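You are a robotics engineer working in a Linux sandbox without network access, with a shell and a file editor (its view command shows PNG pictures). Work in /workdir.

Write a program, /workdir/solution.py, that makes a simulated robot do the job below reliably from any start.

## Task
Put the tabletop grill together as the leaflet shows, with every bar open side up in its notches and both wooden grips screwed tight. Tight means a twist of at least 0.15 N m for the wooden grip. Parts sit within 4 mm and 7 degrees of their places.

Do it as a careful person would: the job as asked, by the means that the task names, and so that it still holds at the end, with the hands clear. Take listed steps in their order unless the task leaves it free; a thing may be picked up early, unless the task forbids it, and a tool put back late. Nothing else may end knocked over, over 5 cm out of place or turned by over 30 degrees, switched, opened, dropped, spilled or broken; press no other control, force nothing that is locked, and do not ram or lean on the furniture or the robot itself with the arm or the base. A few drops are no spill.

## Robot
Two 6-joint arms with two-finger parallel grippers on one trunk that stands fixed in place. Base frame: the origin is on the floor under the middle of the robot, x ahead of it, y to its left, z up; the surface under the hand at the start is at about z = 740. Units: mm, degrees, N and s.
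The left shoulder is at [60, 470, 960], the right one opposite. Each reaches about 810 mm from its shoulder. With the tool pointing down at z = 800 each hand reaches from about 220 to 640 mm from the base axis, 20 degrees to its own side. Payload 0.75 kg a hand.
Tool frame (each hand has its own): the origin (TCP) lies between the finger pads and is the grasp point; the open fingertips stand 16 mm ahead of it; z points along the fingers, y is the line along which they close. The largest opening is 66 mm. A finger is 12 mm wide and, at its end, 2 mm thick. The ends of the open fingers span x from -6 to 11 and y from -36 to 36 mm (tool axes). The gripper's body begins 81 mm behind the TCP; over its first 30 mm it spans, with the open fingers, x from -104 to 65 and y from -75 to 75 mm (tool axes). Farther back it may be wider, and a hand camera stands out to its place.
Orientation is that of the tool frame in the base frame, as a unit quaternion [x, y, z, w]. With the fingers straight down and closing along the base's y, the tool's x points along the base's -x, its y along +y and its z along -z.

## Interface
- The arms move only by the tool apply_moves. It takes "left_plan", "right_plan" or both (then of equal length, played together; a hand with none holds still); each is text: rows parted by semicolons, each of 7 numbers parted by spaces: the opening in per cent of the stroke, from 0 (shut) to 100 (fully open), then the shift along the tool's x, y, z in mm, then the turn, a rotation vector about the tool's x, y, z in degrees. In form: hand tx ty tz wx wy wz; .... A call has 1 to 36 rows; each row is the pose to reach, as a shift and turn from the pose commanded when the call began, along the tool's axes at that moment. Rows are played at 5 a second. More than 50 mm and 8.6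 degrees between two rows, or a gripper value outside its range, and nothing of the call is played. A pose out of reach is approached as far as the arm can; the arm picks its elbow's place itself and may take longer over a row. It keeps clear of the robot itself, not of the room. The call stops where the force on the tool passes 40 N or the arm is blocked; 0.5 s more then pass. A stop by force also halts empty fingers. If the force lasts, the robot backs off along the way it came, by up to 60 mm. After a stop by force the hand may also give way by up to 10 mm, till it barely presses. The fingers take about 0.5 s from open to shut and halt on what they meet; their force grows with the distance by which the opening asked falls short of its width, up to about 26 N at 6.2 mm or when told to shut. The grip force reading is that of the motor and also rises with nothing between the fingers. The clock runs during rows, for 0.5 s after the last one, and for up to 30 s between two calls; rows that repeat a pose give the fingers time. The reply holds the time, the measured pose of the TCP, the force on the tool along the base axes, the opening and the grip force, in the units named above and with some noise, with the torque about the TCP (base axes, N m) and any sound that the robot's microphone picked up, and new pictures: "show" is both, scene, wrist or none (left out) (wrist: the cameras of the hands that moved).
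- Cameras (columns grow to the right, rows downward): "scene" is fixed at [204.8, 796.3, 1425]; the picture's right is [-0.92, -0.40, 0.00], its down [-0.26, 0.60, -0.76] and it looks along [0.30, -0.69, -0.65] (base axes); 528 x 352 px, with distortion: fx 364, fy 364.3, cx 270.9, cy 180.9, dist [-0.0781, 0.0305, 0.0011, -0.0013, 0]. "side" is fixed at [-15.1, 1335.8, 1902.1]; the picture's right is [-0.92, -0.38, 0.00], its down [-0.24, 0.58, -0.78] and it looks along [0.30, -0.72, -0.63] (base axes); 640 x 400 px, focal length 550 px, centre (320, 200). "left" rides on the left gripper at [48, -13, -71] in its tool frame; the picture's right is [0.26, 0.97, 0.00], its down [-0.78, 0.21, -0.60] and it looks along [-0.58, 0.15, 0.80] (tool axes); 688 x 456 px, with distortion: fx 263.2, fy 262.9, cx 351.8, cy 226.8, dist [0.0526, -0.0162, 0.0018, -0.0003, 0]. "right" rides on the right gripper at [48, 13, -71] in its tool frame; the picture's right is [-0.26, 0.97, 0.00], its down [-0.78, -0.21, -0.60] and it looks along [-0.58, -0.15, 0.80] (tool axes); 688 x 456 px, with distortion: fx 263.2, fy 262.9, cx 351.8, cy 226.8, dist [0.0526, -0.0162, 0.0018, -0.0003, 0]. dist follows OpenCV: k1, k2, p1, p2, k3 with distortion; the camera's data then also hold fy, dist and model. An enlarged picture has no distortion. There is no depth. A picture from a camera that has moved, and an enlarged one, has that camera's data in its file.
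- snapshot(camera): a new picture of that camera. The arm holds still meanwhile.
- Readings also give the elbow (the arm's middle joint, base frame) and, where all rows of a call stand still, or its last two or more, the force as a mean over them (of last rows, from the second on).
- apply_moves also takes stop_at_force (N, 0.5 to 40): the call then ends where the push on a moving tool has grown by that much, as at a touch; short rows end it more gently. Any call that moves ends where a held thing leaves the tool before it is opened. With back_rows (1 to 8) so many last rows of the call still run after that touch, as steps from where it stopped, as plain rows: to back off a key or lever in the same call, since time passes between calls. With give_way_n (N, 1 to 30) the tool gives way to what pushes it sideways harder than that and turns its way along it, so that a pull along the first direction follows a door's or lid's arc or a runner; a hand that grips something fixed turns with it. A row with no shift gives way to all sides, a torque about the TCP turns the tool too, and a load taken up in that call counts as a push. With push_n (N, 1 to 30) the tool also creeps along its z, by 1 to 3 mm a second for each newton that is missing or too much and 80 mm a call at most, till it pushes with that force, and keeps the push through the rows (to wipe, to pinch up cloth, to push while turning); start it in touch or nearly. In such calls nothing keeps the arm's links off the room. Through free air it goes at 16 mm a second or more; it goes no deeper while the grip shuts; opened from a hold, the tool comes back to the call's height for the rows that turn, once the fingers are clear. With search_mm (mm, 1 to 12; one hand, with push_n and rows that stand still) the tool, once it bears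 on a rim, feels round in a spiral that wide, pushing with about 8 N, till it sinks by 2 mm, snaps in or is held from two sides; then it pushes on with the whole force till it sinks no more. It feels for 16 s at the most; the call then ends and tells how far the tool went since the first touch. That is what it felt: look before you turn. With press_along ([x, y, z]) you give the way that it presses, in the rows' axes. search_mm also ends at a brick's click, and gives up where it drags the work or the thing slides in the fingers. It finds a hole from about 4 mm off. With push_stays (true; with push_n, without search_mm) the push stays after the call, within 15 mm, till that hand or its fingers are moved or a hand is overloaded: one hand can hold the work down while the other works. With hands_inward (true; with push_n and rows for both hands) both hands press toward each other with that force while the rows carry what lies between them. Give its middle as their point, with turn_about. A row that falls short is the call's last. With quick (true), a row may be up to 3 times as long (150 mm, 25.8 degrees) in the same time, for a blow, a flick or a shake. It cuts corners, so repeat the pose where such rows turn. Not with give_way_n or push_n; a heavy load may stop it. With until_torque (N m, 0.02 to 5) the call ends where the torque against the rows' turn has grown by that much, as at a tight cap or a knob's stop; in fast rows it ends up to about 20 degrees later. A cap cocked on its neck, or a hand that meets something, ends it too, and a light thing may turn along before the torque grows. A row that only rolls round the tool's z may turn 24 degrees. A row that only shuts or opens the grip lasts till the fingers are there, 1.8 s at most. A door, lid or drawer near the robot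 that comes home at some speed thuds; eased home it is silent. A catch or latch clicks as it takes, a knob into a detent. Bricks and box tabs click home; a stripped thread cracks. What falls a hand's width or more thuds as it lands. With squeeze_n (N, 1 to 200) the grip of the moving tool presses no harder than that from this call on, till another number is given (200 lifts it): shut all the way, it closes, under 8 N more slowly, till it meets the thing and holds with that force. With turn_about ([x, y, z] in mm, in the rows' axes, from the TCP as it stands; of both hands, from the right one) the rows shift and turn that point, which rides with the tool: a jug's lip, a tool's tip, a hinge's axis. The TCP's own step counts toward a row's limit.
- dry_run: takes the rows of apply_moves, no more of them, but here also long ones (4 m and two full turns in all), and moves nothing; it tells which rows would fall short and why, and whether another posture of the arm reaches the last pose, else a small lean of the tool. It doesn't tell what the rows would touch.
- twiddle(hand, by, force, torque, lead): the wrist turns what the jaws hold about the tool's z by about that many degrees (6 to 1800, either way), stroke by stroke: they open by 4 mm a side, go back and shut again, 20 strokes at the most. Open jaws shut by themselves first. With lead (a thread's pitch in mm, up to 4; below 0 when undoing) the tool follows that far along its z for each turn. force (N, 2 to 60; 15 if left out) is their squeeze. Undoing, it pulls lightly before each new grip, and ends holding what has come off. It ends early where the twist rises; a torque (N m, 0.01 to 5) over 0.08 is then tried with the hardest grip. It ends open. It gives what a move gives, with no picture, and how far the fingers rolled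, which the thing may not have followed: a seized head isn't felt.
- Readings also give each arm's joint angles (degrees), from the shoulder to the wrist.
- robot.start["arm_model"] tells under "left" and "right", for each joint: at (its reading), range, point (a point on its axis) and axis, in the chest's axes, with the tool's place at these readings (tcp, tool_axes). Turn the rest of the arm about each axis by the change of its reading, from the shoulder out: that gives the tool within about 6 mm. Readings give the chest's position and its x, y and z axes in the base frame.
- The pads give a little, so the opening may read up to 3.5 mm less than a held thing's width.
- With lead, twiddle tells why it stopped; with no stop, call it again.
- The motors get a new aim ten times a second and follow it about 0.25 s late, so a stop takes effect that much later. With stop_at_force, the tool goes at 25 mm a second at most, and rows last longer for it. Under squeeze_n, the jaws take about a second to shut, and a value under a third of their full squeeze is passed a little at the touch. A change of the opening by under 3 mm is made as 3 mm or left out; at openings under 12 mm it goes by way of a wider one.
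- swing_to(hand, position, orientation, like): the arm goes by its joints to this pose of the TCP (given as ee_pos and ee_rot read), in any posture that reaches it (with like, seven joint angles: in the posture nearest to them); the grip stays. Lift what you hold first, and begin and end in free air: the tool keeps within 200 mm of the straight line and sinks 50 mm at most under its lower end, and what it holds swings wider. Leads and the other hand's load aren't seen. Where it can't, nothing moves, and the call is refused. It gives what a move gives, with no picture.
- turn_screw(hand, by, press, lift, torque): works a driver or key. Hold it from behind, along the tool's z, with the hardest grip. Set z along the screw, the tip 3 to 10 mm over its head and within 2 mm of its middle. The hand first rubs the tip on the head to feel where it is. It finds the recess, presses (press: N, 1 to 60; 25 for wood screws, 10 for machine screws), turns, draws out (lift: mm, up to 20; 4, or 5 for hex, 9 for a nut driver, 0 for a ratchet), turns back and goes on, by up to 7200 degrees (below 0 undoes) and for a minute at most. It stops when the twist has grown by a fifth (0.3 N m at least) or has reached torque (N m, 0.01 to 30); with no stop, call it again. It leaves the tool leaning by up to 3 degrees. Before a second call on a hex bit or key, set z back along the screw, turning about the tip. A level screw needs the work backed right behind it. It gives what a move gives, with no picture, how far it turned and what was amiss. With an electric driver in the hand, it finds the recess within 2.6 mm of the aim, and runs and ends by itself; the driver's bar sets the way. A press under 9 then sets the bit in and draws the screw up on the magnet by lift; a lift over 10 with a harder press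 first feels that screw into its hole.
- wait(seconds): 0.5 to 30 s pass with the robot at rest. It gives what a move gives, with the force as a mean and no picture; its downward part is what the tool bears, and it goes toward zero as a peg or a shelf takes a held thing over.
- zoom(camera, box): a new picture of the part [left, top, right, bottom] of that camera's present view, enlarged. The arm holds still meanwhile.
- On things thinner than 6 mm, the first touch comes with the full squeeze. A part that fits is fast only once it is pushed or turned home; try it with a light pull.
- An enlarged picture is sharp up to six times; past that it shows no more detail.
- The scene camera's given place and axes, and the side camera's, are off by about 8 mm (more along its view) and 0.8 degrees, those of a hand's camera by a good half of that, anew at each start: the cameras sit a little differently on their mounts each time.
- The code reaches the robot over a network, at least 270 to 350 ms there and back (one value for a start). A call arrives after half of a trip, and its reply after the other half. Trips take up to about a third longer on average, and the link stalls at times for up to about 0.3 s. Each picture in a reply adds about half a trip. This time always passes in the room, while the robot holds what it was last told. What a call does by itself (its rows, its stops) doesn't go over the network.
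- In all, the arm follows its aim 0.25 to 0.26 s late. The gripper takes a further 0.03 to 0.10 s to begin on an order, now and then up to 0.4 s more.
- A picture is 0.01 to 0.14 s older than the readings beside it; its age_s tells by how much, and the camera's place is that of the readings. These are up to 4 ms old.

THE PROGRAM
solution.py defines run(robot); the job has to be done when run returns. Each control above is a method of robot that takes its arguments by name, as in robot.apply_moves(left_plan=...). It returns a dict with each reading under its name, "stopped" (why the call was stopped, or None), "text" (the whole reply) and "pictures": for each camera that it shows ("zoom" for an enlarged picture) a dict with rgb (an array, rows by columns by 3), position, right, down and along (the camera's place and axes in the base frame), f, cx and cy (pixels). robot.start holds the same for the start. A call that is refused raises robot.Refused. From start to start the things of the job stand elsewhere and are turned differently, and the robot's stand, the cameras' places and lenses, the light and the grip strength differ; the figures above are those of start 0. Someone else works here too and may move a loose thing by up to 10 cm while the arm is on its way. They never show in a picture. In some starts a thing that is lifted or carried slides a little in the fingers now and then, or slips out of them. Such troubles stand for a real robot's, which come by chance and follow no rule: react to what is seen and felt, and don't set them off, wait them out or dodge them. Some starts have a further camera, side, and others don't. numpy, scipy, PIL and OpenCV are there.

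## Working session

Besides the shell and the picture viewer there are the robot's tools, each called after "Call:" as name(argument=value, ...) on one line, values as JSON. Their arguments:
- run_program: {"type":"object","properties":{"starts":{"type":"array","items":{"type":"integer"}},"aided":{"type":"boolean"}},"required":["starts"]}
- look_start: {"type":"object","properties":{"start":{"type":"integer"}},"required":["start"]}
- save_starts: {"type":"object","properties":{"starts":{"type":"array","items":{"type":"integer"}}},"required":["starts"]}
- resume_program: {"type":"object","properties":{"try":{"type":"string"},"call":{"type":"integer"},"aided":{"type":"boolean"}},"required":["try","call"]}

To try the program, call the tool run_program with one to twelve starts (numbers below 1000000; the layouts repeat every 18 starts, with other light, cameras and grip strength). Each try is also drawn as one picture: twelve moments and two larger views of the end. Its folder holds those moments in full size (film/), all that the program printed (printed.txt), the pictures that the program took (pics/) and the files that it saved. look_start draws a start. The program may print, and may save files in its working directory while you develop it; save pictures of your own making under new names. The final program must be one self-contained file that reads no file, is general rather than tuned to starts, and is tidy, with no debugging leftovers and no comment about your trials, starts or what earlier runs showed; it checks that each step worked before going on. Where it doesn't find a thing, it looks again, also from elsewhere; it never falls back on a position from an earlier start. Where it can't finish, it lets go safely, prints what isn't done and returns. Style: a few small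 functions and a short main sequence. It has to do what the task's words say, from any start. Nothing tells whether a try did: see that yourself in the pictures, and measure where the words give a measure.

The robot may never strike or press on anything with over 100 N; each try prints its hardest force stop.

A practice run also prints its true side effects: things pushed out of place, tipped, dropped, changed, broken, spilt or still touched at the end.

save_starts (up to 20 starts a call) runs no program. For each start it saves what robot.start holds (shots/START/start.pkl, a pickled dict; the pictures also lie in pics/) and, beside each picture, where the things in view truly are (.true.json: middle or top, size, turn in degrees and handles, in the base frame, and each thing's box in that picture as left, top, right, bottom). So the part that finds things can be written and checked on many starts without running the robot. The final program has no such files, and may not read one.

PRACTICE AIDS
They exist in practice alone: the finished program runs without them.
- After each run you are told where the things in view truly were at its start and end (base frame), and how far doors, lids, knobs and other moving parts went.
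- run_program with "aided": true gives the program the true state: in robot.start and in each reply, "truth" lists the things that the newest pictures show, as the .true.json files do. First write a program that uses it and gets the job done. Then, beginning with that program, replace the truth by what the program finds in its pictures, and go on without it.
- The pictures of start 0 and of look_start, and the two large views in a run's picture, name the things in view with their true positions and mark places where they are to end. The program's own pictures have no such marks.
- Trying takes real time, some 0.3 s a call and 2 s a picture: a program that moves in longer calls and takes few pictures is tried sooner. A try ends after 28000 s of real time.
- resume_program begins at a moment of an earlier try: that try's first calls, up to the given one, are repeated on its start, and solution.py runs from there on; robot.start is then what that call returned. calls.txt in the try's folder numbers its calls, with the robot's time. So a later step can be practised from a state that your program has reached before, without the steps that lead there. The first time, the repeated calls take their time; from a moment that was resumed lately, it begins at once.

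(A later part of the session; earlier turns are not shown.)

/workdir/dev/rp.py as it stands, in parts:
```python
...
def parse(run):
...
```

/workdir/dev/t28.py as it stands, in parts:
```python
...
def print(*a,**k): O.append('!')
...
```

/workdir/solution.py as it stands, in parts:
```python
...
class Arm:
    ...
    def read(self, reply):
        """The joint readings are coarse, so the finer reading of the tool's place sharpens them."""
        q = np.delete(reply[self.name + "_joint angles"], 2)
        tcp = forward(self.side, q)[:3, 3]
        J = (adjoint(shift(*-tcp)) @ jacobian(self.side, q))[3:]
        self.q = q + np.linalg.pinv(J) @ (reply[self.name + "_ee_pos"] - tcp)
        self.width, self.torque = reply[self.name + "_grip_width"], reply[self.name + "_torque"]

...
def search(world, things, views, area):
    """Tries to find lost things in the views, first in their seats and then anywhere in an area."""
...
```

```bash
cd /workdir; grep -av "    move\|    nudge\|  see \|  roll \|    held\|  hunt" runs/041_start200/log.txt | grep -a "bar\|TROUBLE\|FORCED" | grep -av "route\|FOUND\|END\|relocated\|lower\|insert " | cut -c1-170 | head -70; grep -ac "rims.*True" runs/041_*/log.txt;  grep -ac "rims.*False" runs/041_*/log.txt
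```

```text
[ 338   760] pick bar14 c=[439.5 458.2 762.8] yaw=-179.8 tilt=0.3
[ 355   806] rims bar14 True
[ 355   806] FORCED alarm
[ 355   806] LAY_ASIDE bar14
[ 367   832] inserted 2.5 bar14 [ 0.03  0.05 -0.24  0.17  0.45  2.5 ]
[ 370   837] TROUBLE the bar is not open side up
[ 373   849] FIND bar14 (np.float64(299.688503309881), np.float64(358.88007369487866))
[ 376   853] VERIFY bar14 [298.87 358.49 757.52] -1.0
[ 383   873] pick bar14 c=[298.4 359.  751.1] yaw=92.4 tilt=0.4
[ 401   928] rims bar14 True
[ 410   938] inserted 1.0 bar14 [-0.02  0.02  0.18 -0.33 -0.43  1.02]
[ 417   947] PUT bar14 c=[436.5 -57.5 846.1] yaw=179.3 tilt=0.1 seat6 [-0.08 -0.03  0.71  0.71 -1.43 -0.53]
[ 417   947] pick bar8 c=[440.2 279.  761.5] yaw=-179.9 tilt=0.1
[ 434   991] rims bar8 True
[ 443  1002] inserted -0.4 bar8 [ 0.4   0.2   0.01 -0.71  0.58 -0.36]
[ 450  1010] PUT bar8 c=[439.2 -27.8 846.6] yaw=179.2 tilt=5.8 seat5 [-5.77  0.04  0.56 -1.26 -1.77 -0.07]
[ 450  1010] pick bar8 c=[439.2 -27.8 846.6] yaw=179.2 tilt=5.8 seat5 [-5.77  0.04  0.56 -1.26 -1.77 -0.07]
[ 466  1053] rims bar8 True
[ 473  1061] inserted 1.9 bar8 [ 0.36 -0.09 -0.28  0.95  1.24  1.93]
[ 480  1069] PUT bar8 c=[438.3 -28.5 846.6] yaw=-1.0 tilt=0.1 seat5 [ 0.14  0.1   0.43  0.47  0.36 -0.11]
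[ 480  1069] pick bar11 c=[439.7 367.7 763. ] yaw=-179.8 tilt=0.9
[ 496  1109] rims bar11 True
[ 504  1119] inserted 0.5 bar11 [-0.02 -0.33 -0.    0.99 -0.02  0.49]
[ 511  1127] PUT bar11 c=[439.4   0.6 845.3] yaw=-1.4 tilt=1.6 seat4 [-1.57 -0.07 -0.01  0.85 -0.74 -1.33]
[ 511  1127] pick bar13 c=[439.8 397.6 762.9] yaw=-179.8 tilt=0.4
[ 526  1162] rims bar13 True
[ 526  1162] FORCED alarm
[ 526  1162] LAY_ASIDE bar13
[ 541  1191] inserted 2.2 bar13 [ 0.3  -0.54  0.01  2.03  1.14  2.23]
[ 544  1196] TROUBLE the bar is not open side up
[ 547  1208] FIND bar13 (np.float64(283.4996473450868), np.float64(189.64154182788923))
[ 550  1214] VERIFY bar13 [284.23 190.4  757.38] -1.0
[ 556  1230] pick bar13 c=[284.3 189.4 750.6] yaw=97.6 tilt=31.2
[ 575  1287] rims bar13 False
[ 575  1287] LAY_ASIDE bar13
[ 589  1315] inserted -0.4 bar13 [ 0.16 -0.23 -0.18  1.39  2.07 -0.36]
[ 592  1320] TROUBLE the bar is not open side up
[ 595  1332] FIND bar13 (np.float64(283.3288329478515), np.float64(243.87846119586763))
[ 598  1338] VERIFY bar13 [272.8  244.26 743.04] 0.49
[ 604  1354] pick bar12 c=[440.  427.5 762.7] yaw=-179.9 tilt=0.4
[ 619  1408] rims bar12 True
[ 630  1420] inserted 0.5 bar12 [ 0.35  0.42  0.06 -1.32  0.44  0.51]
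[ 637  1428] PUT bar12 c=[440.1  32.  845.6] yaw=178.6 tilt=0.4 seat3 [ 0.2   0.27  0.   -0.88 -0.65 -1.07]
[ 637  1428] pick bar9 c=[439.9 308.5 761.6] yaw=-179.9 tilt=0.2
[ 655  1474] rims bar9 True
[ 664  1484] inserted -0.0 bar9 [-0.01 -0.19  0.09  0.67  0.09 -0.02]
[ 671  1493] PUT bar9 c=[440.7  61.4 846.6] yaw=-1.0 tilt=3.1 seat2 [ 3.12 -0.03  0.35  0.75  0.36 -0.08]
[ 671  1493] pick bar10 c=[439.9 337.1 763. ] yaw=-179.9 tilt=0.7
[ 685  1533] rims bar10 True
[ 695  1545] inserted 0.1 bar10 [-0.19 -0.11  0.19  1.54 -0.38  0.1 ]
[ 702  1553] PUT bar10 c=[441.7  91.  846.1] yaw=-1.3 tilt=0.2 seat1 [-0.09 -0.19  0.05  1.13 -0.4  -0.62]
[ 702  1553] pick bar13 c=[278.  244.5 747.3] yaw=89.8 tilt=60.3
[ 718  1598] rims bar13 True
[ 726  1608] inserted 0.4 bar13 [-0.15 -0.13  0.06  0.65 -0.15  0.37]
[ 733  1616] PUT bar13 c=[441.5 121.7 845.7] yaw=-2.1 tilt=0.8 seat0 [ 0.11 -0.8  -0.7   0.3   0.33 -1.04]
runs/041_start195/log.txt:10
runs/041_start197/log.txt:9
runs/041_start199/log.txt:9
runs/041_start200/log.txt:10
runs/041_start203/log.txt:9
runs/041_start206/log.txt:9
runs/041_start195/log.txt:0
runs/041_start197/log.txt:0
runs/041_start199/log.txt:0
runs/041_start200/log.txt:1
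runs/041_start203/log.txt:0
runs/041_start206/log.txt:0
```

```bash
cd /workdir; grep -av "    move\|    nudge\|  see \|  roll \|    held\|  hunt" runs/041_start206/log.txt | grep -a -B6 -A8 "no bar could\|shut to 0.0" | cut -c1-170
```

```text
[ 656  1371] let_go c=[450.8 149.  846.8] yaw=-0.6 tilt=0.7 seat1 [-0.31 -0.56 -0.06  1.85 -0.37  0.05]
[ 663  1379] relocated bar9 c=[449.9 148.9 845.9] yaw=-0.6 tilt=1.0 seat1 [ 0.96  0.43 -0.03  0.96 -0.36 -0.77]
[ 663  1379] PUT bar9 c=[449.9 148.9 845.9] yaw=-0.6 tilt=1.0 seat1 [ 0.96  0.43 -0.03  0.96 -0.36 -0.77]
[ 663  1379] route bar13 inf left [  0. -40.   0.  30.   0. -11.] goal
[ 663  1379] SHOVE bar13 c=[295.7 215.1 752.1] yaw=80.4 tilt=120.7
[ 663  1379] shove left [332.07 294.79 752.55] [-0.02 -0.1  -1.  ] [-72.23  12.17   0.  ]
[ 682  1417] TROUBLE no bar could be taken to its place
[ 684  1426] FIND bar13 (np.float64(290.2156660054362), np.float64(216.02886025726838))
[ 687  1430] VERIFY bar13 [271.54 221.75 743.08] 0.49
[ 693  1447] verified True c=[265.5 220.8 746.7] yaw=-82.2 tilt=60.9
[ 693  1447] route bar13 31.5 left [ 61.  -0.   0. -15.  -5.  -8.] relay [419. 105. 860.] 0.5
[ 693  1447] pick bar13 c=[265.5 220.8 746.7] yaw=-82.2 tilt=60.9
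[ 702  1481] picked w 16.8 [ 0.    0.04 -0.   -1.1   0.   -2.54]
[ 702  1481] lower bar13
[ 710  1500] insert bar13 c=[413.6 108.8 868.8] yaw=-90.6 tilt=61.0 seat2 [47.48 47.42 80.63 29.23 10.83 25.51]
--
[ 819  1754]   text apply_moves ['stopped in row 16 (left hand): the torque grew by the amount asked; the commanded pose is now the measured one']
[ 823  1758] SCREWED True
[ 830  1767] relocated grip15 c=[432.1 258.2 784.4] yaw=-90.5 tilt=0.6 seat0 [-0.25 -0.52  0.01 -0.41 -0.48  0.2 ]
[ 830  1767] PUT grip15 c=[432.1 258.2 784.4] yaw=-90.5 tilt=0.6 seat0 [-0.25 -0.52  0.01 -0.41 -0.48  0.2 ]
[ 830  1767] route grip16 0.7 right [  0.  -0.   0.   4.   0. -37.] goal
[ 830  1767] pick grip16 c=[ 308.5 -266.3  774.3] yaw=-62.9 tilt=1.1
[ 845  1792] TROUBLE the fingers shut to 0.0 mm on the wooden grip
[ 848  1799] FIND grip16 (np.float64(307.6362340170891), np.float64(-266.4336212760557))
[ 851  1804] VERIFY grip16 [ 404.9  -324.93  761.37] -0.0
[ 857  1817] verified True c=[ 384.7 -309.7  762.1] yaw=-44.0 tilt=90.1
[ 857  1817] route grip16 16.1 right [  0.  50.   0.   6.   0. -32.] relay [ 314. -146.  748.] 1.0
[ 857  1817] pick grip16 c=[ 384.7 -309.7  762.1] yaw=-44.0 tilt=90.1
[ 868  1850] picked w 26.4 [ 0.    0.01  0.   -0.    0.    0.12]
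[ 868  1850] lower grip16
[ 876  1871] insert grip16 c=[ 317.9 -146.2  782.7] yaw=-79.5 tilt=0.9
```

```bash
cd /workdir; awk -F'[][ ]+' '$2>=830 && $2<=846' runs/041_start206/log.txt | cut -c1-260; cat src/g_motion.py | sed -n 1,193p
```

```text
[ 830  1767]   see 828 left f275 firebox0:140/0.71/0.2 rack2:136/0.72/2.3 pan3:39/0.96/0.1 bar9!:30/0.49/0.3 bar13:61/0.56/0.1
[ 830  1767]   see 830 right f1020 firebox0:95/0.78/0.4 rack2:99/0.74/1.1 gutter5:73/0.95/0.2 bearer6:43/0.96/0.4 bar8:149/0.81/0.2 bar9:206/0.77/0.3 bar13:262/0.77/0.3
[ 830  1767]   hunt grip15 2 c=[432.1 258.2 784.4] yaw=-90.5 tilt=0.6 seat0 [-0.25 -0.52  0.01 -0.41 -0.48  0.2 ]
[ 830  1767] relocated grip15 c=[432.1 258.2 784.4] yaw=-90.5 tilt=0.6 seat0 [-0.25 -0.52  0.01 -0.41 -0.48  0.2 ]
[ 830  1767] PUT grip15 c=[432.1 258.2 784.4] yaw=-90.5 tilt=0.6 seat0 [-0.25 -0.52  0.01 -0.41 -0.48  0.2 ]
[ 830  1767] route grip16 0.7 right [  0.  -0.   0.   4.   0. -37.] goal
[ 830  1767] pick grip16 c=[ 308.5 -266.3  774.3] yaw=-62.9 tilt=1.1
[ 831  1774]     move right 10 err [-2.84  0.16  1.62] 0.25 dq [ 0.25 -0.65  0.48  0.17 -0.04  0.08] F [8.0, 6.7, -3.1] w 66.0
[ 833  1775]   see 833 right f275 firebox0:233/0.83/0.8 board1:227/0.86/0.2 pan3:36/0.69/0.1 bearer7:48/0.62/0.1 bar10:272/0.89/0.4 bar12:61/0.87/0.1 bar14!:94/0.20/0.3 grip16:84/0.79/0.7
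[ 834  1778]     move right 5 err [-1.65  0.18  2.34] 0.24 dq [ 0.27 -0.63  0.33 -0.15  0.08  0.35] F [1.4, 0.4, 4.8] w 38.0
[ 835  1779]     nudge right moved [ 0.77  0.42 -1.88] err [-0.75  0.69  0.46] max 1.1 elbow 127 F [1.6, 0.8, 4.5]
[ 836  1780]     nudge right moved [ 0.   -1.98 -9.19] err [-0.9  -1.43 -1.93] max 1.7 elbow 127 F [-3.4, -1.7, 4.0]
[ 837  1781]     nudge right moved [-0.35  0.78 -4.61] err [-1.16 -0.82 -0.59] max 1.5 elbow 127 F [-4.3, -3.8, 3.0]
[ 838  1782]     nudge right moved [ 2.36  0.73 -3.27] err [ 1.35 -0.03  0.39] max 1.4 elbow 127 F [-3.7, -2.9, 4.2]
[ 839  1783]     nudge right moved [-0.42  1.21 -0.09] err [0.95 1.22 0.3 ] max 1.6 elbow 127 F [0.2, -1.5, 3.4]
[ 840  1784]     nudge right moved [ 0.2 -0.3 -0.1] err [1.16 0.93 0.21] max 1.6 elbow 127 F [0.3, 0.8, 2.7]
[ 841  1785]     nudge right moved [-0.97 -1.32 -0.33] err [ 0.1  -0.5  -0.13] max 0.7 elbow 127 F [0.1, -0.1, 1.5]
[ 844  1790]     move right 6 err [0.5  0.59 2.54] 0.18 dq [-0.02 -0.34 -0.17  0.1   0.36 -0.12] F [-0.4, 0.2, -6.2] w 38.0
[ 845  1792]     move right 3 err [-1.56 -1.63  2.6 ] 0.45 dq [ 0.05 -0.76  0.39 -0.21  0.21  0.56] F [1.2, -0.4, -7.7] w 66.0
[ 845  1792] TROUBLE the fingers shut to 0.0 mm on the wooden grip
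[ 846  1794]     move right 8 err [-0.57  0.17 -1.68] 0.28 dq [ 0.12  0.02  0.27 -0.09 -0.03  0.2 ] F [1.7, 1.1, -5.5] w 66.0
# ---------------------------------------------------------------- moving

HOME = np.array([10, -20, 100, 0, 90, 0.0])
HAND_BALLS = np.array([[0, 0, -200, 55], [0, 0, -145, 55], [0, 0, -95, 80], [-85, 0, -115, 42], [55, 0, -80, 38],
                       [0, 0, -45, 62], [0, 0, 0, 40]])
TRUNK = [block((0, 183), (-585, 585), (TABLE, 848))] + [lathe(*shoulder(side)[:2], [(radius, TABLE), (radius, top)])
                                                        for side in (-1, 1) for radius, top in ((115, 920), (75, 1100))]


class Trouble(Exception):
    """A step that did not go as planned."""


@functools.lru_cache(None)
def hand_points(width):
    solids = gripper_solids(width)
    return np.concatenate([skin(solids[:2], 4), skin(solids[2:], 14)])


def bulk(arm):
    """Points on the hand and on what it holds, in the tool's axes."""
    if arm.held:
        return np.concatenate([hand_points(round(arm.width)), carry(arm.held.pose, arm.held.shape.skin)])
    return hand_points(round(max(arm.width, arm.opening)))


def obstacles(world, *but):
    return relief_of(world.known(*but), TRUNK + world.barriers)


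def balls(arm, q):
    """Spheres round the forearm, the hand and what it holds."""
    frames, own = links(arm.side, q), HAND_BALLS
    if arm.held:
        own = np.concatenate([own, np.insert(carry(arm.held.pose, arm.held.kind.core), 3, 25, 1)])
    forearm = shift(z=np.arange(0, 300, 60))[:, :3, 3]
    return np.concatenate([carry(frames[2], forearm), carry(frames[5], own[:, :3])], -2), np.r_[[45] * 5, own[:, 3]]


def arm_gap(arm, q, other, other_q):
    (a, ra), (b, rb) = balls(arm, q), balls(other, other_q)
    return (norm(a[..., :, None, :] - b[..., None, :, :], axis=-1) - ra[:, None] - rb).min((-1, -2))


def order(world, control, **arguments):
    """Calls one of the robot's controls and takes the readings."""
    try:
        reply = getattr(world.robot, control)(**arguments)
    except world.robot.Refused as refusal:
        raise Trouble(refusal)
    for arm in world.arms:
        arm.read(reply)
    return reply


def note_stop(arm, reply):
    """After a stop, or a pose out of reach, the commanded pose is no longer known well."""
    reason = reply["stopped"] or ("out of reach" in reply["text"] and "a pose was out of reach")
    if reason:
        arm.aim, arm.sense, arm.adrift = arm.q + lead(arm, arm.q, 0), np.zeros(6), True
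        if arm.held and "left the tool" in reason:
            arm.held.lose()
    return reason


def lead(arm, q, sense):
    """How far ahead of each joint its aim lies while it turns in this sense. The shoulder's grows with its load."""
    load = 0.68 * np.sin((q[1] + 11) * DEG) + 0.41 * np.sin((q[1] + q[2]) * DEG)
    play, sag = np.array([[0.13, 0.47 + 0.78 * load, 0.38, 0.17, 0.19, 0.13], [0, 1.68 * load, 0.33, 0, 0.1, 0]])
    return sense * play - sag - arm.trim


def swing(world, arm, q):
    """Goes to joint angles by the robot's own means, after which the commanded pose is known."""
    aim = q + lead(arm, q, 0)
    T = forward(arm.side, aim)
    reply = order(world, "swing_to", hand=arm.name, position=T[:3, 3].tolist(), like=np.insert(q, 2, 0).tolist(),
                  orientation=Rotation.from_matrix(T[:3, :3]).as_quat().tolist())
    arm.aim, arm.sense, arm.adrift = aim, np.zeros(6), False
    if note_stop(arm, reply):
        raise Trouble(reply["stopped"])


def command(world, arm, aims, **options):
    """Sends joint aims as rows; returns why the robot stopped, if it did."""
    for first in range(0, len(aims), 22):
        part = np.array(aims[first:first + 22])
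        steps = step_of(inv(forward(arm.side, arm.aim)) @ forward(arm.side, part))
        rows = ";".join(" ".join(f"{v:.3f}" for v in (arm.opening / OPEN * 100, *step[3:], *step[:3])) for step in steps)
        reply = order(world, "apply_moves", squeeze_n=arm.squeeze, **{arm.name + "_plan": rows}, **options)
        arm.aim = part[-1]
        if reason := note_stop(arm, reply):
            return reason


def between(arm, start, end, stride=45):
    """Joint angles on the way from start to end, at most stride apart."""
    T = forward(arm.side, np.linspace(start, end, 9))
    steps = step_of(inv(T[:-1]) @ T[1:])
    count = 8 * max(norm(steps[:, 3:], axis=1).max() / stride, norm(steps[:, :3], axis=1).max() / 7.5)
    return list(np.linspace(start, end, int(count) + 2)[1:])


def follow(world, arm, path, onward=False):
    """Goes along joint angles, each joint led by as much as it trails. onward builds on the lead that it has now."""
    at, aims = arm.q, [arm.aim]
    extra = onward * (arm.aim - at - lead(arm, at, arm.sense))
    for q in path:
        moves = abs(q - at) > 0.03
        arm.sense, at = np.where(moves, np.sign(q - at), arm.sense), np.where(moves, q, at)
        aims += between(arm, aims[-1], at + lead(arm, at, arm.sense) + extra, 25 if arm.held else 45)
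    world.drift(arm, abs(np.diff([arm.q, *path], axis=0)).sum(0))
    if reason := command(world, arm, aims[1:] + aims[-1:] * (not onward)):
        raise Trouble(reason)


def line(arm, start, end, stride):
    step = step_of(inv(start) @ end)
    count = int(max(norm(step[3:]) / stride, norm(step[:3]) / 5)) + 1
    return list(arm.joints(start @ frame(np.outer(np.arange(1, count + 1) / count, step))))


def nudge(world, arm, tool, marks, least=0.55):
    """A short step that brings marks (tool axes) to where they are at a tool pose.
    Shoulder and elbow have much play, so they turn back only for more than least degrees."""
    points, twists, weights = carry(arm.tool(), marks), arm.tool_slopes(arm.q)[:, :6].T, (1, 1, 0.5)
    J = ((np.cross(twists[:, None, :3] * DEG, points) + twists[:, None, 3:]) * weights).reshape(6, -1).T
    error = ((carry(tool, marks) - points) * weights).ravel()
    if abs(error).max() > 60:
        raise Trouble("the hand is far from its place")
    step = np.linalg.lstsq(J, error, rcond=None)[0]
    free = (step * arm.sense >= 0) | (abs(step) > (0, least, least, 0, 0, 0))
    follow(world, arm, [arm.q + np.linalg.lstsq(J * free, error, rcond=None)[0]], onward=True)


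def settle(world, arm, tool, marks, within):
    """Corrects in free air until the marks are at their places."""
    for _ in range(4):
        if norm((carry(arm.tool(), marks) - carry(tool, marks)) * (1, 1, 0.3), axis=1).max() < within:
            break
        nudge(world, arm, tool, marks)


def is_home(arm):
    return norm(arm.q - HOME) < 5


def is_in_way(arm, path, other):
    """Whether a path leads near the other arm, and nearer than at its start."""
    gaps = arm_gap(arm, np.array([arm.q, *path]), other, other.q)
    return gaps.min() < min(15, gaps[0] - 3)


def way(arm, goal, relief, other=None):
    """The lowest clear path to joint angles, if there is one: straight up, across by the joints, straight down."""
    points, ends = bulk(arm), arm.tool(np.array([arm.q, goal]))
    heights = (0, 25, 50, 80, 120, 170, 230, 300)
    for up, down in sorted(itertools.product(heights, heights), key=sum):
        rise = line(arm, ends[0], shift(z=up) @ ends[0], 8 if arm.held else 15) if up else [arm.q]
        fall = line(arm, ends[1], shift(z=down) @ ends[1], 25)[::-1] if down else []
        across = between(arm, rise[-1], (fall + [goal])[0], 15)
        path = rise + across[2::3] + fall + [goal]
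        if joint_room(np.array(path)).min() < -6 or other and is_in_way(arm, path, other):
            continue
        if relief.room(carry(arm.tool(np.array(rise[-1:] + across)), points), 10).min() > 12:
            return path


def travel(world, arm, goal):
    """Goes to joint angles through free air. The other arm makes room if it can, or else is gone round."""
    if arm.adrift:
        arm.adrift = False
        swing(world, arm, arm.joints(shift(z=20) @ arm.tool()).clip(JOINT_LOW - 3, JOINT_HIGH))
    other, relief = world.other(arm), obstacles(world)
    path = way(arm, goal, relief)
    if path and not is_home(other) and is_in_way(arm, path, other):
        with contextlib.suppress(Trouble):
            if goal is not HOME and not other.held:
                travel(world, other, HOME)
        path = path if is_home(other) else way(arm, goal, relief, other)
    if path is None:
        raise Trouble("no clear way")
    follow(world, arm, path)
    arm.trim += 0.1 * (arm.q - goal).clip(-0.5, 0.5) * (abs(path[0] - goal) > 3)


def set_opening(world, arm, opening):
    """Lets the arm go slack where it is and moves the fingers."""
    arm.opening, arm.sense = opening, 0.5 * arm.sense
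    aims = between(arm, arm.aim, arm.q + lead(arm, arm.q, arm.sense))
    command(world, arm, aims + aims[-1:])
```

```bash
cd /workdir; rm -rf dev/src_041; cp -r src dev/src_041; dev/mk.sh; cat src/a_geom.py; sed -n 1,71p src/d_world.py; sed -n 1,94p src/k_drag.py
```

```text
2165 solution.py
"""Puts the tabletop grill together with two arms, guided by the hand cameras.

Every thing is a union of convex solids. Its edges are matched in the pictures, and one Kalman filter
keeps the places of the things together with the errors of the arms. Units: mm, degrees, N.
"""
import collections
import contextlib
import copy
import functools
import itertools

import cv2
import numpy as np
from numpy.linalg import inv, norm, solve
from scipy import ndimage
from scipy.spatial import ConvexHull
from scipy.spatial.transform import Rotation

TABLE = 740.0
DEG = np.pi / 180
RANDOM = np.random.default_rng(0)

Fit = collections.namedtuple("Fit", "pose quality count information pull")


# ---------------------------------------------------------------- frames and arm kinematics

def shift(x=0.0, y=0.0, z=0.0):
    p = np.stack(np.broadcast_arrays(x, y, z), -1)
    T = np.tile(np.eye(4), p.shape[:-1] + (1, 1))
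    T[..., :3, 3] = p
    return T


def turn(axis, degrees):
    a = np.radians(degrees)
    i, j = {"x": (1, 2), "y": (2, 0), "z": (0, 1)}[axis]
    T = np.tile(np.eye(4), np.shape(a) + (1, 1))
    T[..., i, i] = T[..., j, j] = np.cos(a)
    T[..., j, i], T[..., i, j] = np.sin(a), -np.sin(a)
    return T


def frame(step):
    """The frame for a rotation vector followed by a shift (six numbers)."""
    step = np.asarray(step, float)
    T = shift(*step.T[3:])
    T[..., :3, :3] = Rotation.from_rotvec(step[..., :3] * DEG).as_matrix()
    return T


def step_of(T):
    return np.concatenate([Rotation.from_matrix(T[..., :3, :3]).as_rotvec() / DEG, T[..., :3, 3]], -1)


def adjoint(T):
    """Carries a small step from the axes of T into the axes that T is given in."""
    R = T[:3, :3]
    return np.block([[R, np.zeros((3, 3))], [np.cross(T[:3, 3], R.T).T * DEG, R]])


def carry(T, points):
    return points @ np.swapaxes(T[..., :3, :3], -1, -2) + T[..., None, :3, 3]


def unit(v):
    return v / (norm(v, axis=-1, keepdims=True) + 1e-12)


def heading(T):
    return np.degrees(np.arctan2(T[..., 1, 0], T[..., 0, 0]))


def batches(rows):
    return np.array_split(rows, 1 + len(rows) // 300)


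def grid(*axes):
    return [a.ravel() for a in np.meshgrid(*axes, indexing="ij")]


UPPER_ARM, FOREARM, HAND = np.array([59.55, 0, 300]), 300.0, 199.74
JOINT_LOW = np.array([-100, -95, 31, -168, 12, -170])
JOINT_HIGH = np.array([100, 69, 165, 168, 122, 170])


def shoulder(side):
    """side is 1 for the right arm and -1 for the left one."""
    return np.array([60, -470 * side, 960.0])


def links(side, q):
    """The frames after each of the six joints; the last one is the tool."""
    q = np.moveaxis(q, -1, 0)
    steps = [shift(*shoulder(side)) @ turn("z", side * q[0]), turn("y", q[1]), shift(*UPPER_ARM) @ turn("y", q[2]),
             shift(z=FOREARM) @ turn("z", side * q[3]), turn("y", q[4]), shift(z=HAND) @ turn("z", side * q[5])]
    return list(itertools.accumulate(steps, np.matmul))


def forward(side, q):
    return links(side, q)[-1]


def jacobian(side, q):
    """Columns: the step in base axes that one degree of each joint makes."""
    axes = zip(links(side, q), (2, 1, 1, 2, 1, 2))
    return np.column_stack([adjoint(T)[:, k] * (side if k == 2 else 1) for T, k in axes])


def inverse(side, T):
    """Joint angles for tool poses; where these are out of reach the tool falls short, with the elbow past its limit."""
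    x, y, z = np.moveaxis(T[..., :3, 3] - HAND * T[..., :3, 2] - shoulder(side), -1, 0)
    upper, crook = norm(UPPER_ARM), np.degrees(np.arctan2(UPPER_ARM[0], UPPER_ARM[2]))
    bend = np.arccos(np.clip((x * x + y * y + z * z - upper ** 2 - FOREARM ** 2) / (2 * upper * FOREARM), -1, 0.96))
    waist = np.degrees(np.arctan2(y, x))
    lean = np.degrees(np.arctan2(np.hypot(x, y), z) - np.arctan2(FOREARM * np.sin(bend), upper + FOREARM * np.cos(bend)))
    W = turn("y", -lean - bend / DEG) @ turn("z", -waist) @ T
    wrist = np.degrees([side * np.arctan2(W[..., 1, 2], W[..., 0, 2]), np.arccos(np.clip(W[..., 2, 2], -1, 1)),
                        side * np.arctan2(W[..., 2, 1], -W[..., 2, 0])])
    return np.stack([side * waist, lean - crook, bend / DEG + crook, *wrist], -1)


def joint_room(q):
    """Degrees left to the nearest joint limit; negative beyond it."""
    return np.minimum(q - JOINT_LOW, JOINT_HIGH - q).min(-1)


def camera_mount(side):
    quaternion = (0.19172, 0.24915, -0.75234, -0.5789) if side > 0 else (0.24915, 0.19172, -0.5789, -0.75234)
    return frame([*Rotation.from_quat(quaternion).as_rotvec() / DEG, 48.2, 12.6 * side, -70.8])


# ---------------------------------------------------------------- what is known of arms and things

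FINGERS = finger_shape()
OPEN, FULL_SQUEEZE = 66.0, 200


@functools.lru_cache(None)
def gripper_shape(width, solids=None):
    return Shape(gripper_solids(width)[:solids], spacing=50)


def variance(spread):
    return np.diag(np.square(np.array(spread, float)))


class Arm:
    """An arm's readings and errors: offsets of its six joints, of its base and of its camera."""

    def __init__(self, name, start):
        self.name, self.side = name, 1 if name == "right" else -1
        self.errors, self.slot, self.mount = np.zeros(18), None, camera_mount(self.side)
        self.aim, self.sense, self.trim, self.opening, self.held = None, np.zeros(6), np.zeros(6), OPEN, None
        self.adrift, self.squeeze = False, FULL_SQUEEZE
        self.sample = Picture(start["pictures"][name])
        self.cast = self.colour_cast()
        self.read(start)
        self.bias = (self.given_tool(start["pictures"][name]) - forward(self.side, self.q))[:3, 3]

    def colour_cast(self):
        """The fingers serve as a grey card."""
        spots = np.concatenate(mirrored([np.linspace((4, 34, 4), (12, 44, -32), 20)], 1))
        colour = np.median(self.sample.at(self.sample.log, self.sample.project(carry(inv(self.mount), spots))[None])[0], 0)
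        return colour - colour.mean()

    def read(self, reply):
        """The joint readings are coarse, so the finer reading of the tool's place sharpens them."""
        q = np.delete(reply[self.name + "_joint angles"], 2)
        tcp = forward(self.side, q)[:3, 3]
        J = (adjoint(shift(*-tcp)) @ jacobian(self.side, q))[3:]
        self.q = q + np.linalg.pinv(J) @ (reply[self.name + "_ee_pos"] - tcp)
        self.width, self.torque = reply[self.name + "_grip_width"], reply[self.name + "_torque"]

    def given_tool(self, data):
        axes = Rotation.from_matrix(np.column_stack([data["right"], data["down"], data["along"]]))
        return frame([*axes.as_rotvec() / DEG, *data["position"]]) @ inv(self.mount)

    def base(self):
        return shift(*shoulder(self.side)) @ frame(self.errors[6:12]) @ shift(*-shoulder(self.side))

    def tool(self, q=None):
        """Where the tool truly is at these joint readings."""
        return self.base() @ forward(self.side, (self.q if q is None else q) + self.errors[:6])

    def joints(self, tool):
        """The joint readings at which the tool truly is at this pose."""
        return inverse(self.side, inv(self.base()) @ tool) - self.errors[:6]

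    def lens(self):
        return self.mount @ frame(self.errors[12:])

    def tool_slopes(self, q):
        return np.hstack([jacobian(self.side, q + self.errors[:6]), adjoint(shift(*shoulder(self.side))), np.zeros((6, 6))])

    def first_doubt(self):
        """The hand may be turned by some degrees against its reading, but is shifted by some millimetres only."""
        doubt = variance([1.2, 0.8, 0.8, 2.5, 2, 2.5, 0.15, 0.15, 0.05, 2, 2, 1.2, 0.5, 0.5, 0.5, 4, 4, 8])
        middle = shift(400, -100 * self.side, 800)
        G = (adjoint(inv(middle)) @ self.tool_slopes(inverse(self.side, middle @ turn("y", 180))))[3:]
        return inv(inv(doubt) + G.T @ G / 5 ** 2)


# ---------------------------------------------------------------- sliding things to where the hands can work

WALL_SPOTS = np.concatenate([shift(block((-75, 0, 75), (-70.5, 70.5), [0])[:, 0], block((-75, 0, 75), (-53, 88), [0])[:, 1], 83),
                             shift(*block((-120.5, 120.5), (-12.5, 47.5), [83]).T) @ turn("z", 90)])
FOOTPRINT = np.concatenate([block(np.linspace(-190, 190, 21), (-102.5, 102.5), [0]), block((-190, 190), np.arange(-82, 83, 20.5), [0])])
FEET = block((-165, 165), (-77.5, 77.5), [0])


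def remoteness(points):
    """The distances of points from the left and the right shoulder, seen from above."""
    return np.array([norm((points - shoulder(side))[..., :2], axis=-1) for side in (-1, 1)])


def stretches(world, kind, poses):
    """How far the arm on the parts' side, and the other one, must stretch to each seat; a hand may lean along a long part."""
    slide = 0 if kind.spins is ALL_ROUND else 105
    distances = remoteness(carry(poses[..., None, :, :] @ kind.seats, block((-slide, slide), [0], [0]))).min(-1)
    return distances[::-1] if np.median([thing.last[1] for thing in world.things if thing.kind is kind]) < 0 else distances


def shortfall(world, poses, margin=0):
    """How far the seats lie out of reach, and the feet off the table, at each pose of the firebox.
    Bearers and bars change hands in a seat only."""
    total = 2 * np.maximum(0, world.table[:, 0].min() + margin - 3 - carry(poses, FEET)[..., 0].min(-1))
    for kind in LEAFLET_ORDER:
        excess = np.maximum(0, stretches(world, kind, poses) + margin - 570)
        total += excess.min(0).max(-1) * (2 if kind is WOODEN_GRIP else 0.5)
        if kind is NOTCHED_BEARER or kind is GRILL_BAR:
            total += excess.max(0).min(-1)
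    return total


def drag_map(world):
    """A function that tells of poses of the firebox how crowded it is there, and how far out of reach.
    In passing one corner may jut out over the table's edge, but never two."""
    start, edge = world.box.pose, world.table[:, 0].min()
    taken = obstacles(world, world.box, *world.riders(world.box)).maps[0] > TABLE
    gaps = ndimage.distance_transform_edt(~taken) - ndimage.distance_transform_edt(taken)
    low, step = np.array([-100, start[0, 3] - 250, start[1, 3] - 200]), np.array([4, 10, 10])
    spots = shift(*grid(low[1] + 10 * np.arange(32), low[2] + 10 * np.arange(41)), TABLE).reshape(32, 41, 4, 4)
    maps = np.zeros((2, 51, 32, 41))
    for k in range(51):
        poses = spots @ turn("z", heading(start) + low[0] + 4 * k)
        cells = Relief.cells(carry(poses, FOOTPRINT))
        juts = np.maximum(0, edge + 8 - np.sort(carry(poses, block((-190, 190), (-102.5, 102.5), [0]))[..., 0]))
        crowding = (np.maximum(0, 22 - gaps[cells[..., 1], cells[..., 0]].min(-1)) / 5) ** 2
        maps[:, k] = crowding + juts[..., 0] / 8 + (juts[..., 1] / 3) ** 2, shortfall(world, poses, 15)

    def look_up(poses):
        places = np.column_stack([heading(poses @ inv(start)), poses[:, :2, 3]])
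        return [ndimage.map_coordinates(m, ((places - low) / step).T, order=1, cval=1e4) for m in maps]

    return look_up


def trailed(poses, points, pulls, gyration=130):
    """The poses of a thing after a point of it is drawn by a short pull; it trails like a cart."""
    levers = points - poses[:, :3, 3]
    angles = np.cross(levers, pulls)[:, 2] / (gyration ** 2 + (levers[:, :2] ** 2).sum(1)) / DEG
    return shift(*(points + pulls).T) @ turn("z", angles) @ shift(*-points.T) @ poses


def plan_drag(world):
    """A beam search over runs of straight pulls at the walls; returns the first pull's spot and end pose."""
    look_up, pulls = drag_map(world), circle(0, 0, 0, 12, 16)[1:]
    poses, costs, firsts = world.box.pose[None], np.zeros(1), None
    best = (3 * look_up(poses)[1][0], None, None)
    for _ in range(5):
        run, spot, pull = grid(np.arange(len(poses)), np.arange(len(WALL_SPOTS)), np.arange(len(pulls)))
        pose, cost, ends = poses[run], costs[run] + 25, []
        points = (pose @ WALL_SPOTS[spot])[:, :3, 3]
        for k in range(7):
            pose = trailed(pose, points + k * pulls[pull], pulls[pull])
            crowding, lacking = look_up(pose)
            cost = cost + 2 + crowding + np.maximum(0, remoteness(points + k * pulls[pull]).min(0) - 575) ** 2 / 50
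            ends.append((pose, cost, cost + 3 * lacking + 2 * crowding, run, spot))
        pose, cost, total, run, spot = (np.concatenate(column) for column in zip(*ends[1:]))
        order = np.argsort(total)[:8000]
        cells = np.column_stack([heading(pose[order]) / 6, pose[order, :2, 3] / 22]).round()
        keep = order[np.sort(np.unique(cells, axis=0, return_index=True)[1])[:120]]
        poses, costs = pose[keep], cost[keep]
        firsts = [firsts[run[k]] if firsts else (WALL_SPOTS[spot[k]], pose[k]) for k in keep]
        best = min(best, (total[keep[0]], *firsts[0]), key=lambda plan: plan[0])
    return best[1:]


def drag(world, spot, target):
    """Pinches the firebox's wall at a spot and draws it toward a pose."""
    box, relief = world.box, obstacles(world, world.box)
    grasps = [grasp._replace(tool=spot @ spin @ grasp.tool) for grasp in pinches([0], [0], 0, 18, 3) for spin in BOTH_WAYS]
    arm, grasp = min(itertools.product(world.arms, grasps), key=lambda way: way[1].cost + best_tools(
        way[0], BOX, np.array([box.pose, target]), way[1], relief)[1].clip(0, (np.inf, 30)).sum())
    close_on(world, box, arm, grasp)
    try:
```

```bash
cd /workdir; python3 - <<'EOF'
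import ast,re
s=open('solution.py').read(); t=ast.parse(s)
names=[]
for n in t.body:
    if isinstance(n,(ast.FunctionDef,ast.ClassDef)): names.append(n.name)
    elif isinstance(n,ast.Assign):
        for x in ast.walk(n.targets[0]):
            if isinstance(x,ast.Name): names.append(x.id)
    elif isinstance(n,(ast.Import,ast.ImportFrom)): names+= [a.asname or a.name for a in n.names]
    if isinstance(n,ast.ClassDef): names+=[m.name for m in n.body if isinstance(m,ast.FunctionDef) and not m.name.startswith('__')]
print('unused',[n for n in names if len(re.findall(r'\b'+n+r'\b',s))<2])
print('dups',{n for n in names if names.count(n)>1})
print('longest line',max(map(len,s.splitlines())))
print([l for l in s.splitlines() if re.search(r'open\(|pickle|truth|imwrite|start \d|TODO|debug|earlier run|trial run',l)])
print([l.strip() for l in s.splitlines() if '#' in l])
print([l.strip() for l in s.splitlines() if 'print(' in l])
f=sorted(((n.end_lineno-n.lineno+1,n.name) for n in ast.walk(t) if isinstance(n,ast.FunctionDef)),reverse=True); print(len(f),f[:8])
EOF
```

```text
unused []
dups {'skin'}
longest line 137
[]
['# ---------------------------------------------------------------- frames and arm kinematics', '# ---------------------------------------------------------------- shapes', '# ---------------------------------------------------------------- pictures', '# ---------------------------------------------------------------- what is known of arms and things', '# ---------------------------------------------------------------- the parts and their places', '# ---------------------------------------------------------------- searching', '# ---------------------------------------------------------------- moving', '# ----------------------------------------------------------------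 looking', '# ---------------------------------------------------------------- planning grasps', '# ---------------------------------------------------------------- picking and placing', '# ---------------------------------------------------------------- sliding things to where the hands can work', '# ---------------------------------------------------------------- the job']
['print("A step failed:", trouble)', 'print("Not done: " + ", ".join(left) if left else "The grill is put together.")', 'print("Stopped:", trouble)']
213 [(36, 'route'), (32, 'close_on'), (30, 'watch'), (27, 'next_step'), (26, 'leaning'), (24, 'survey'), (24, 'align'), (23, 'confirm')]
```

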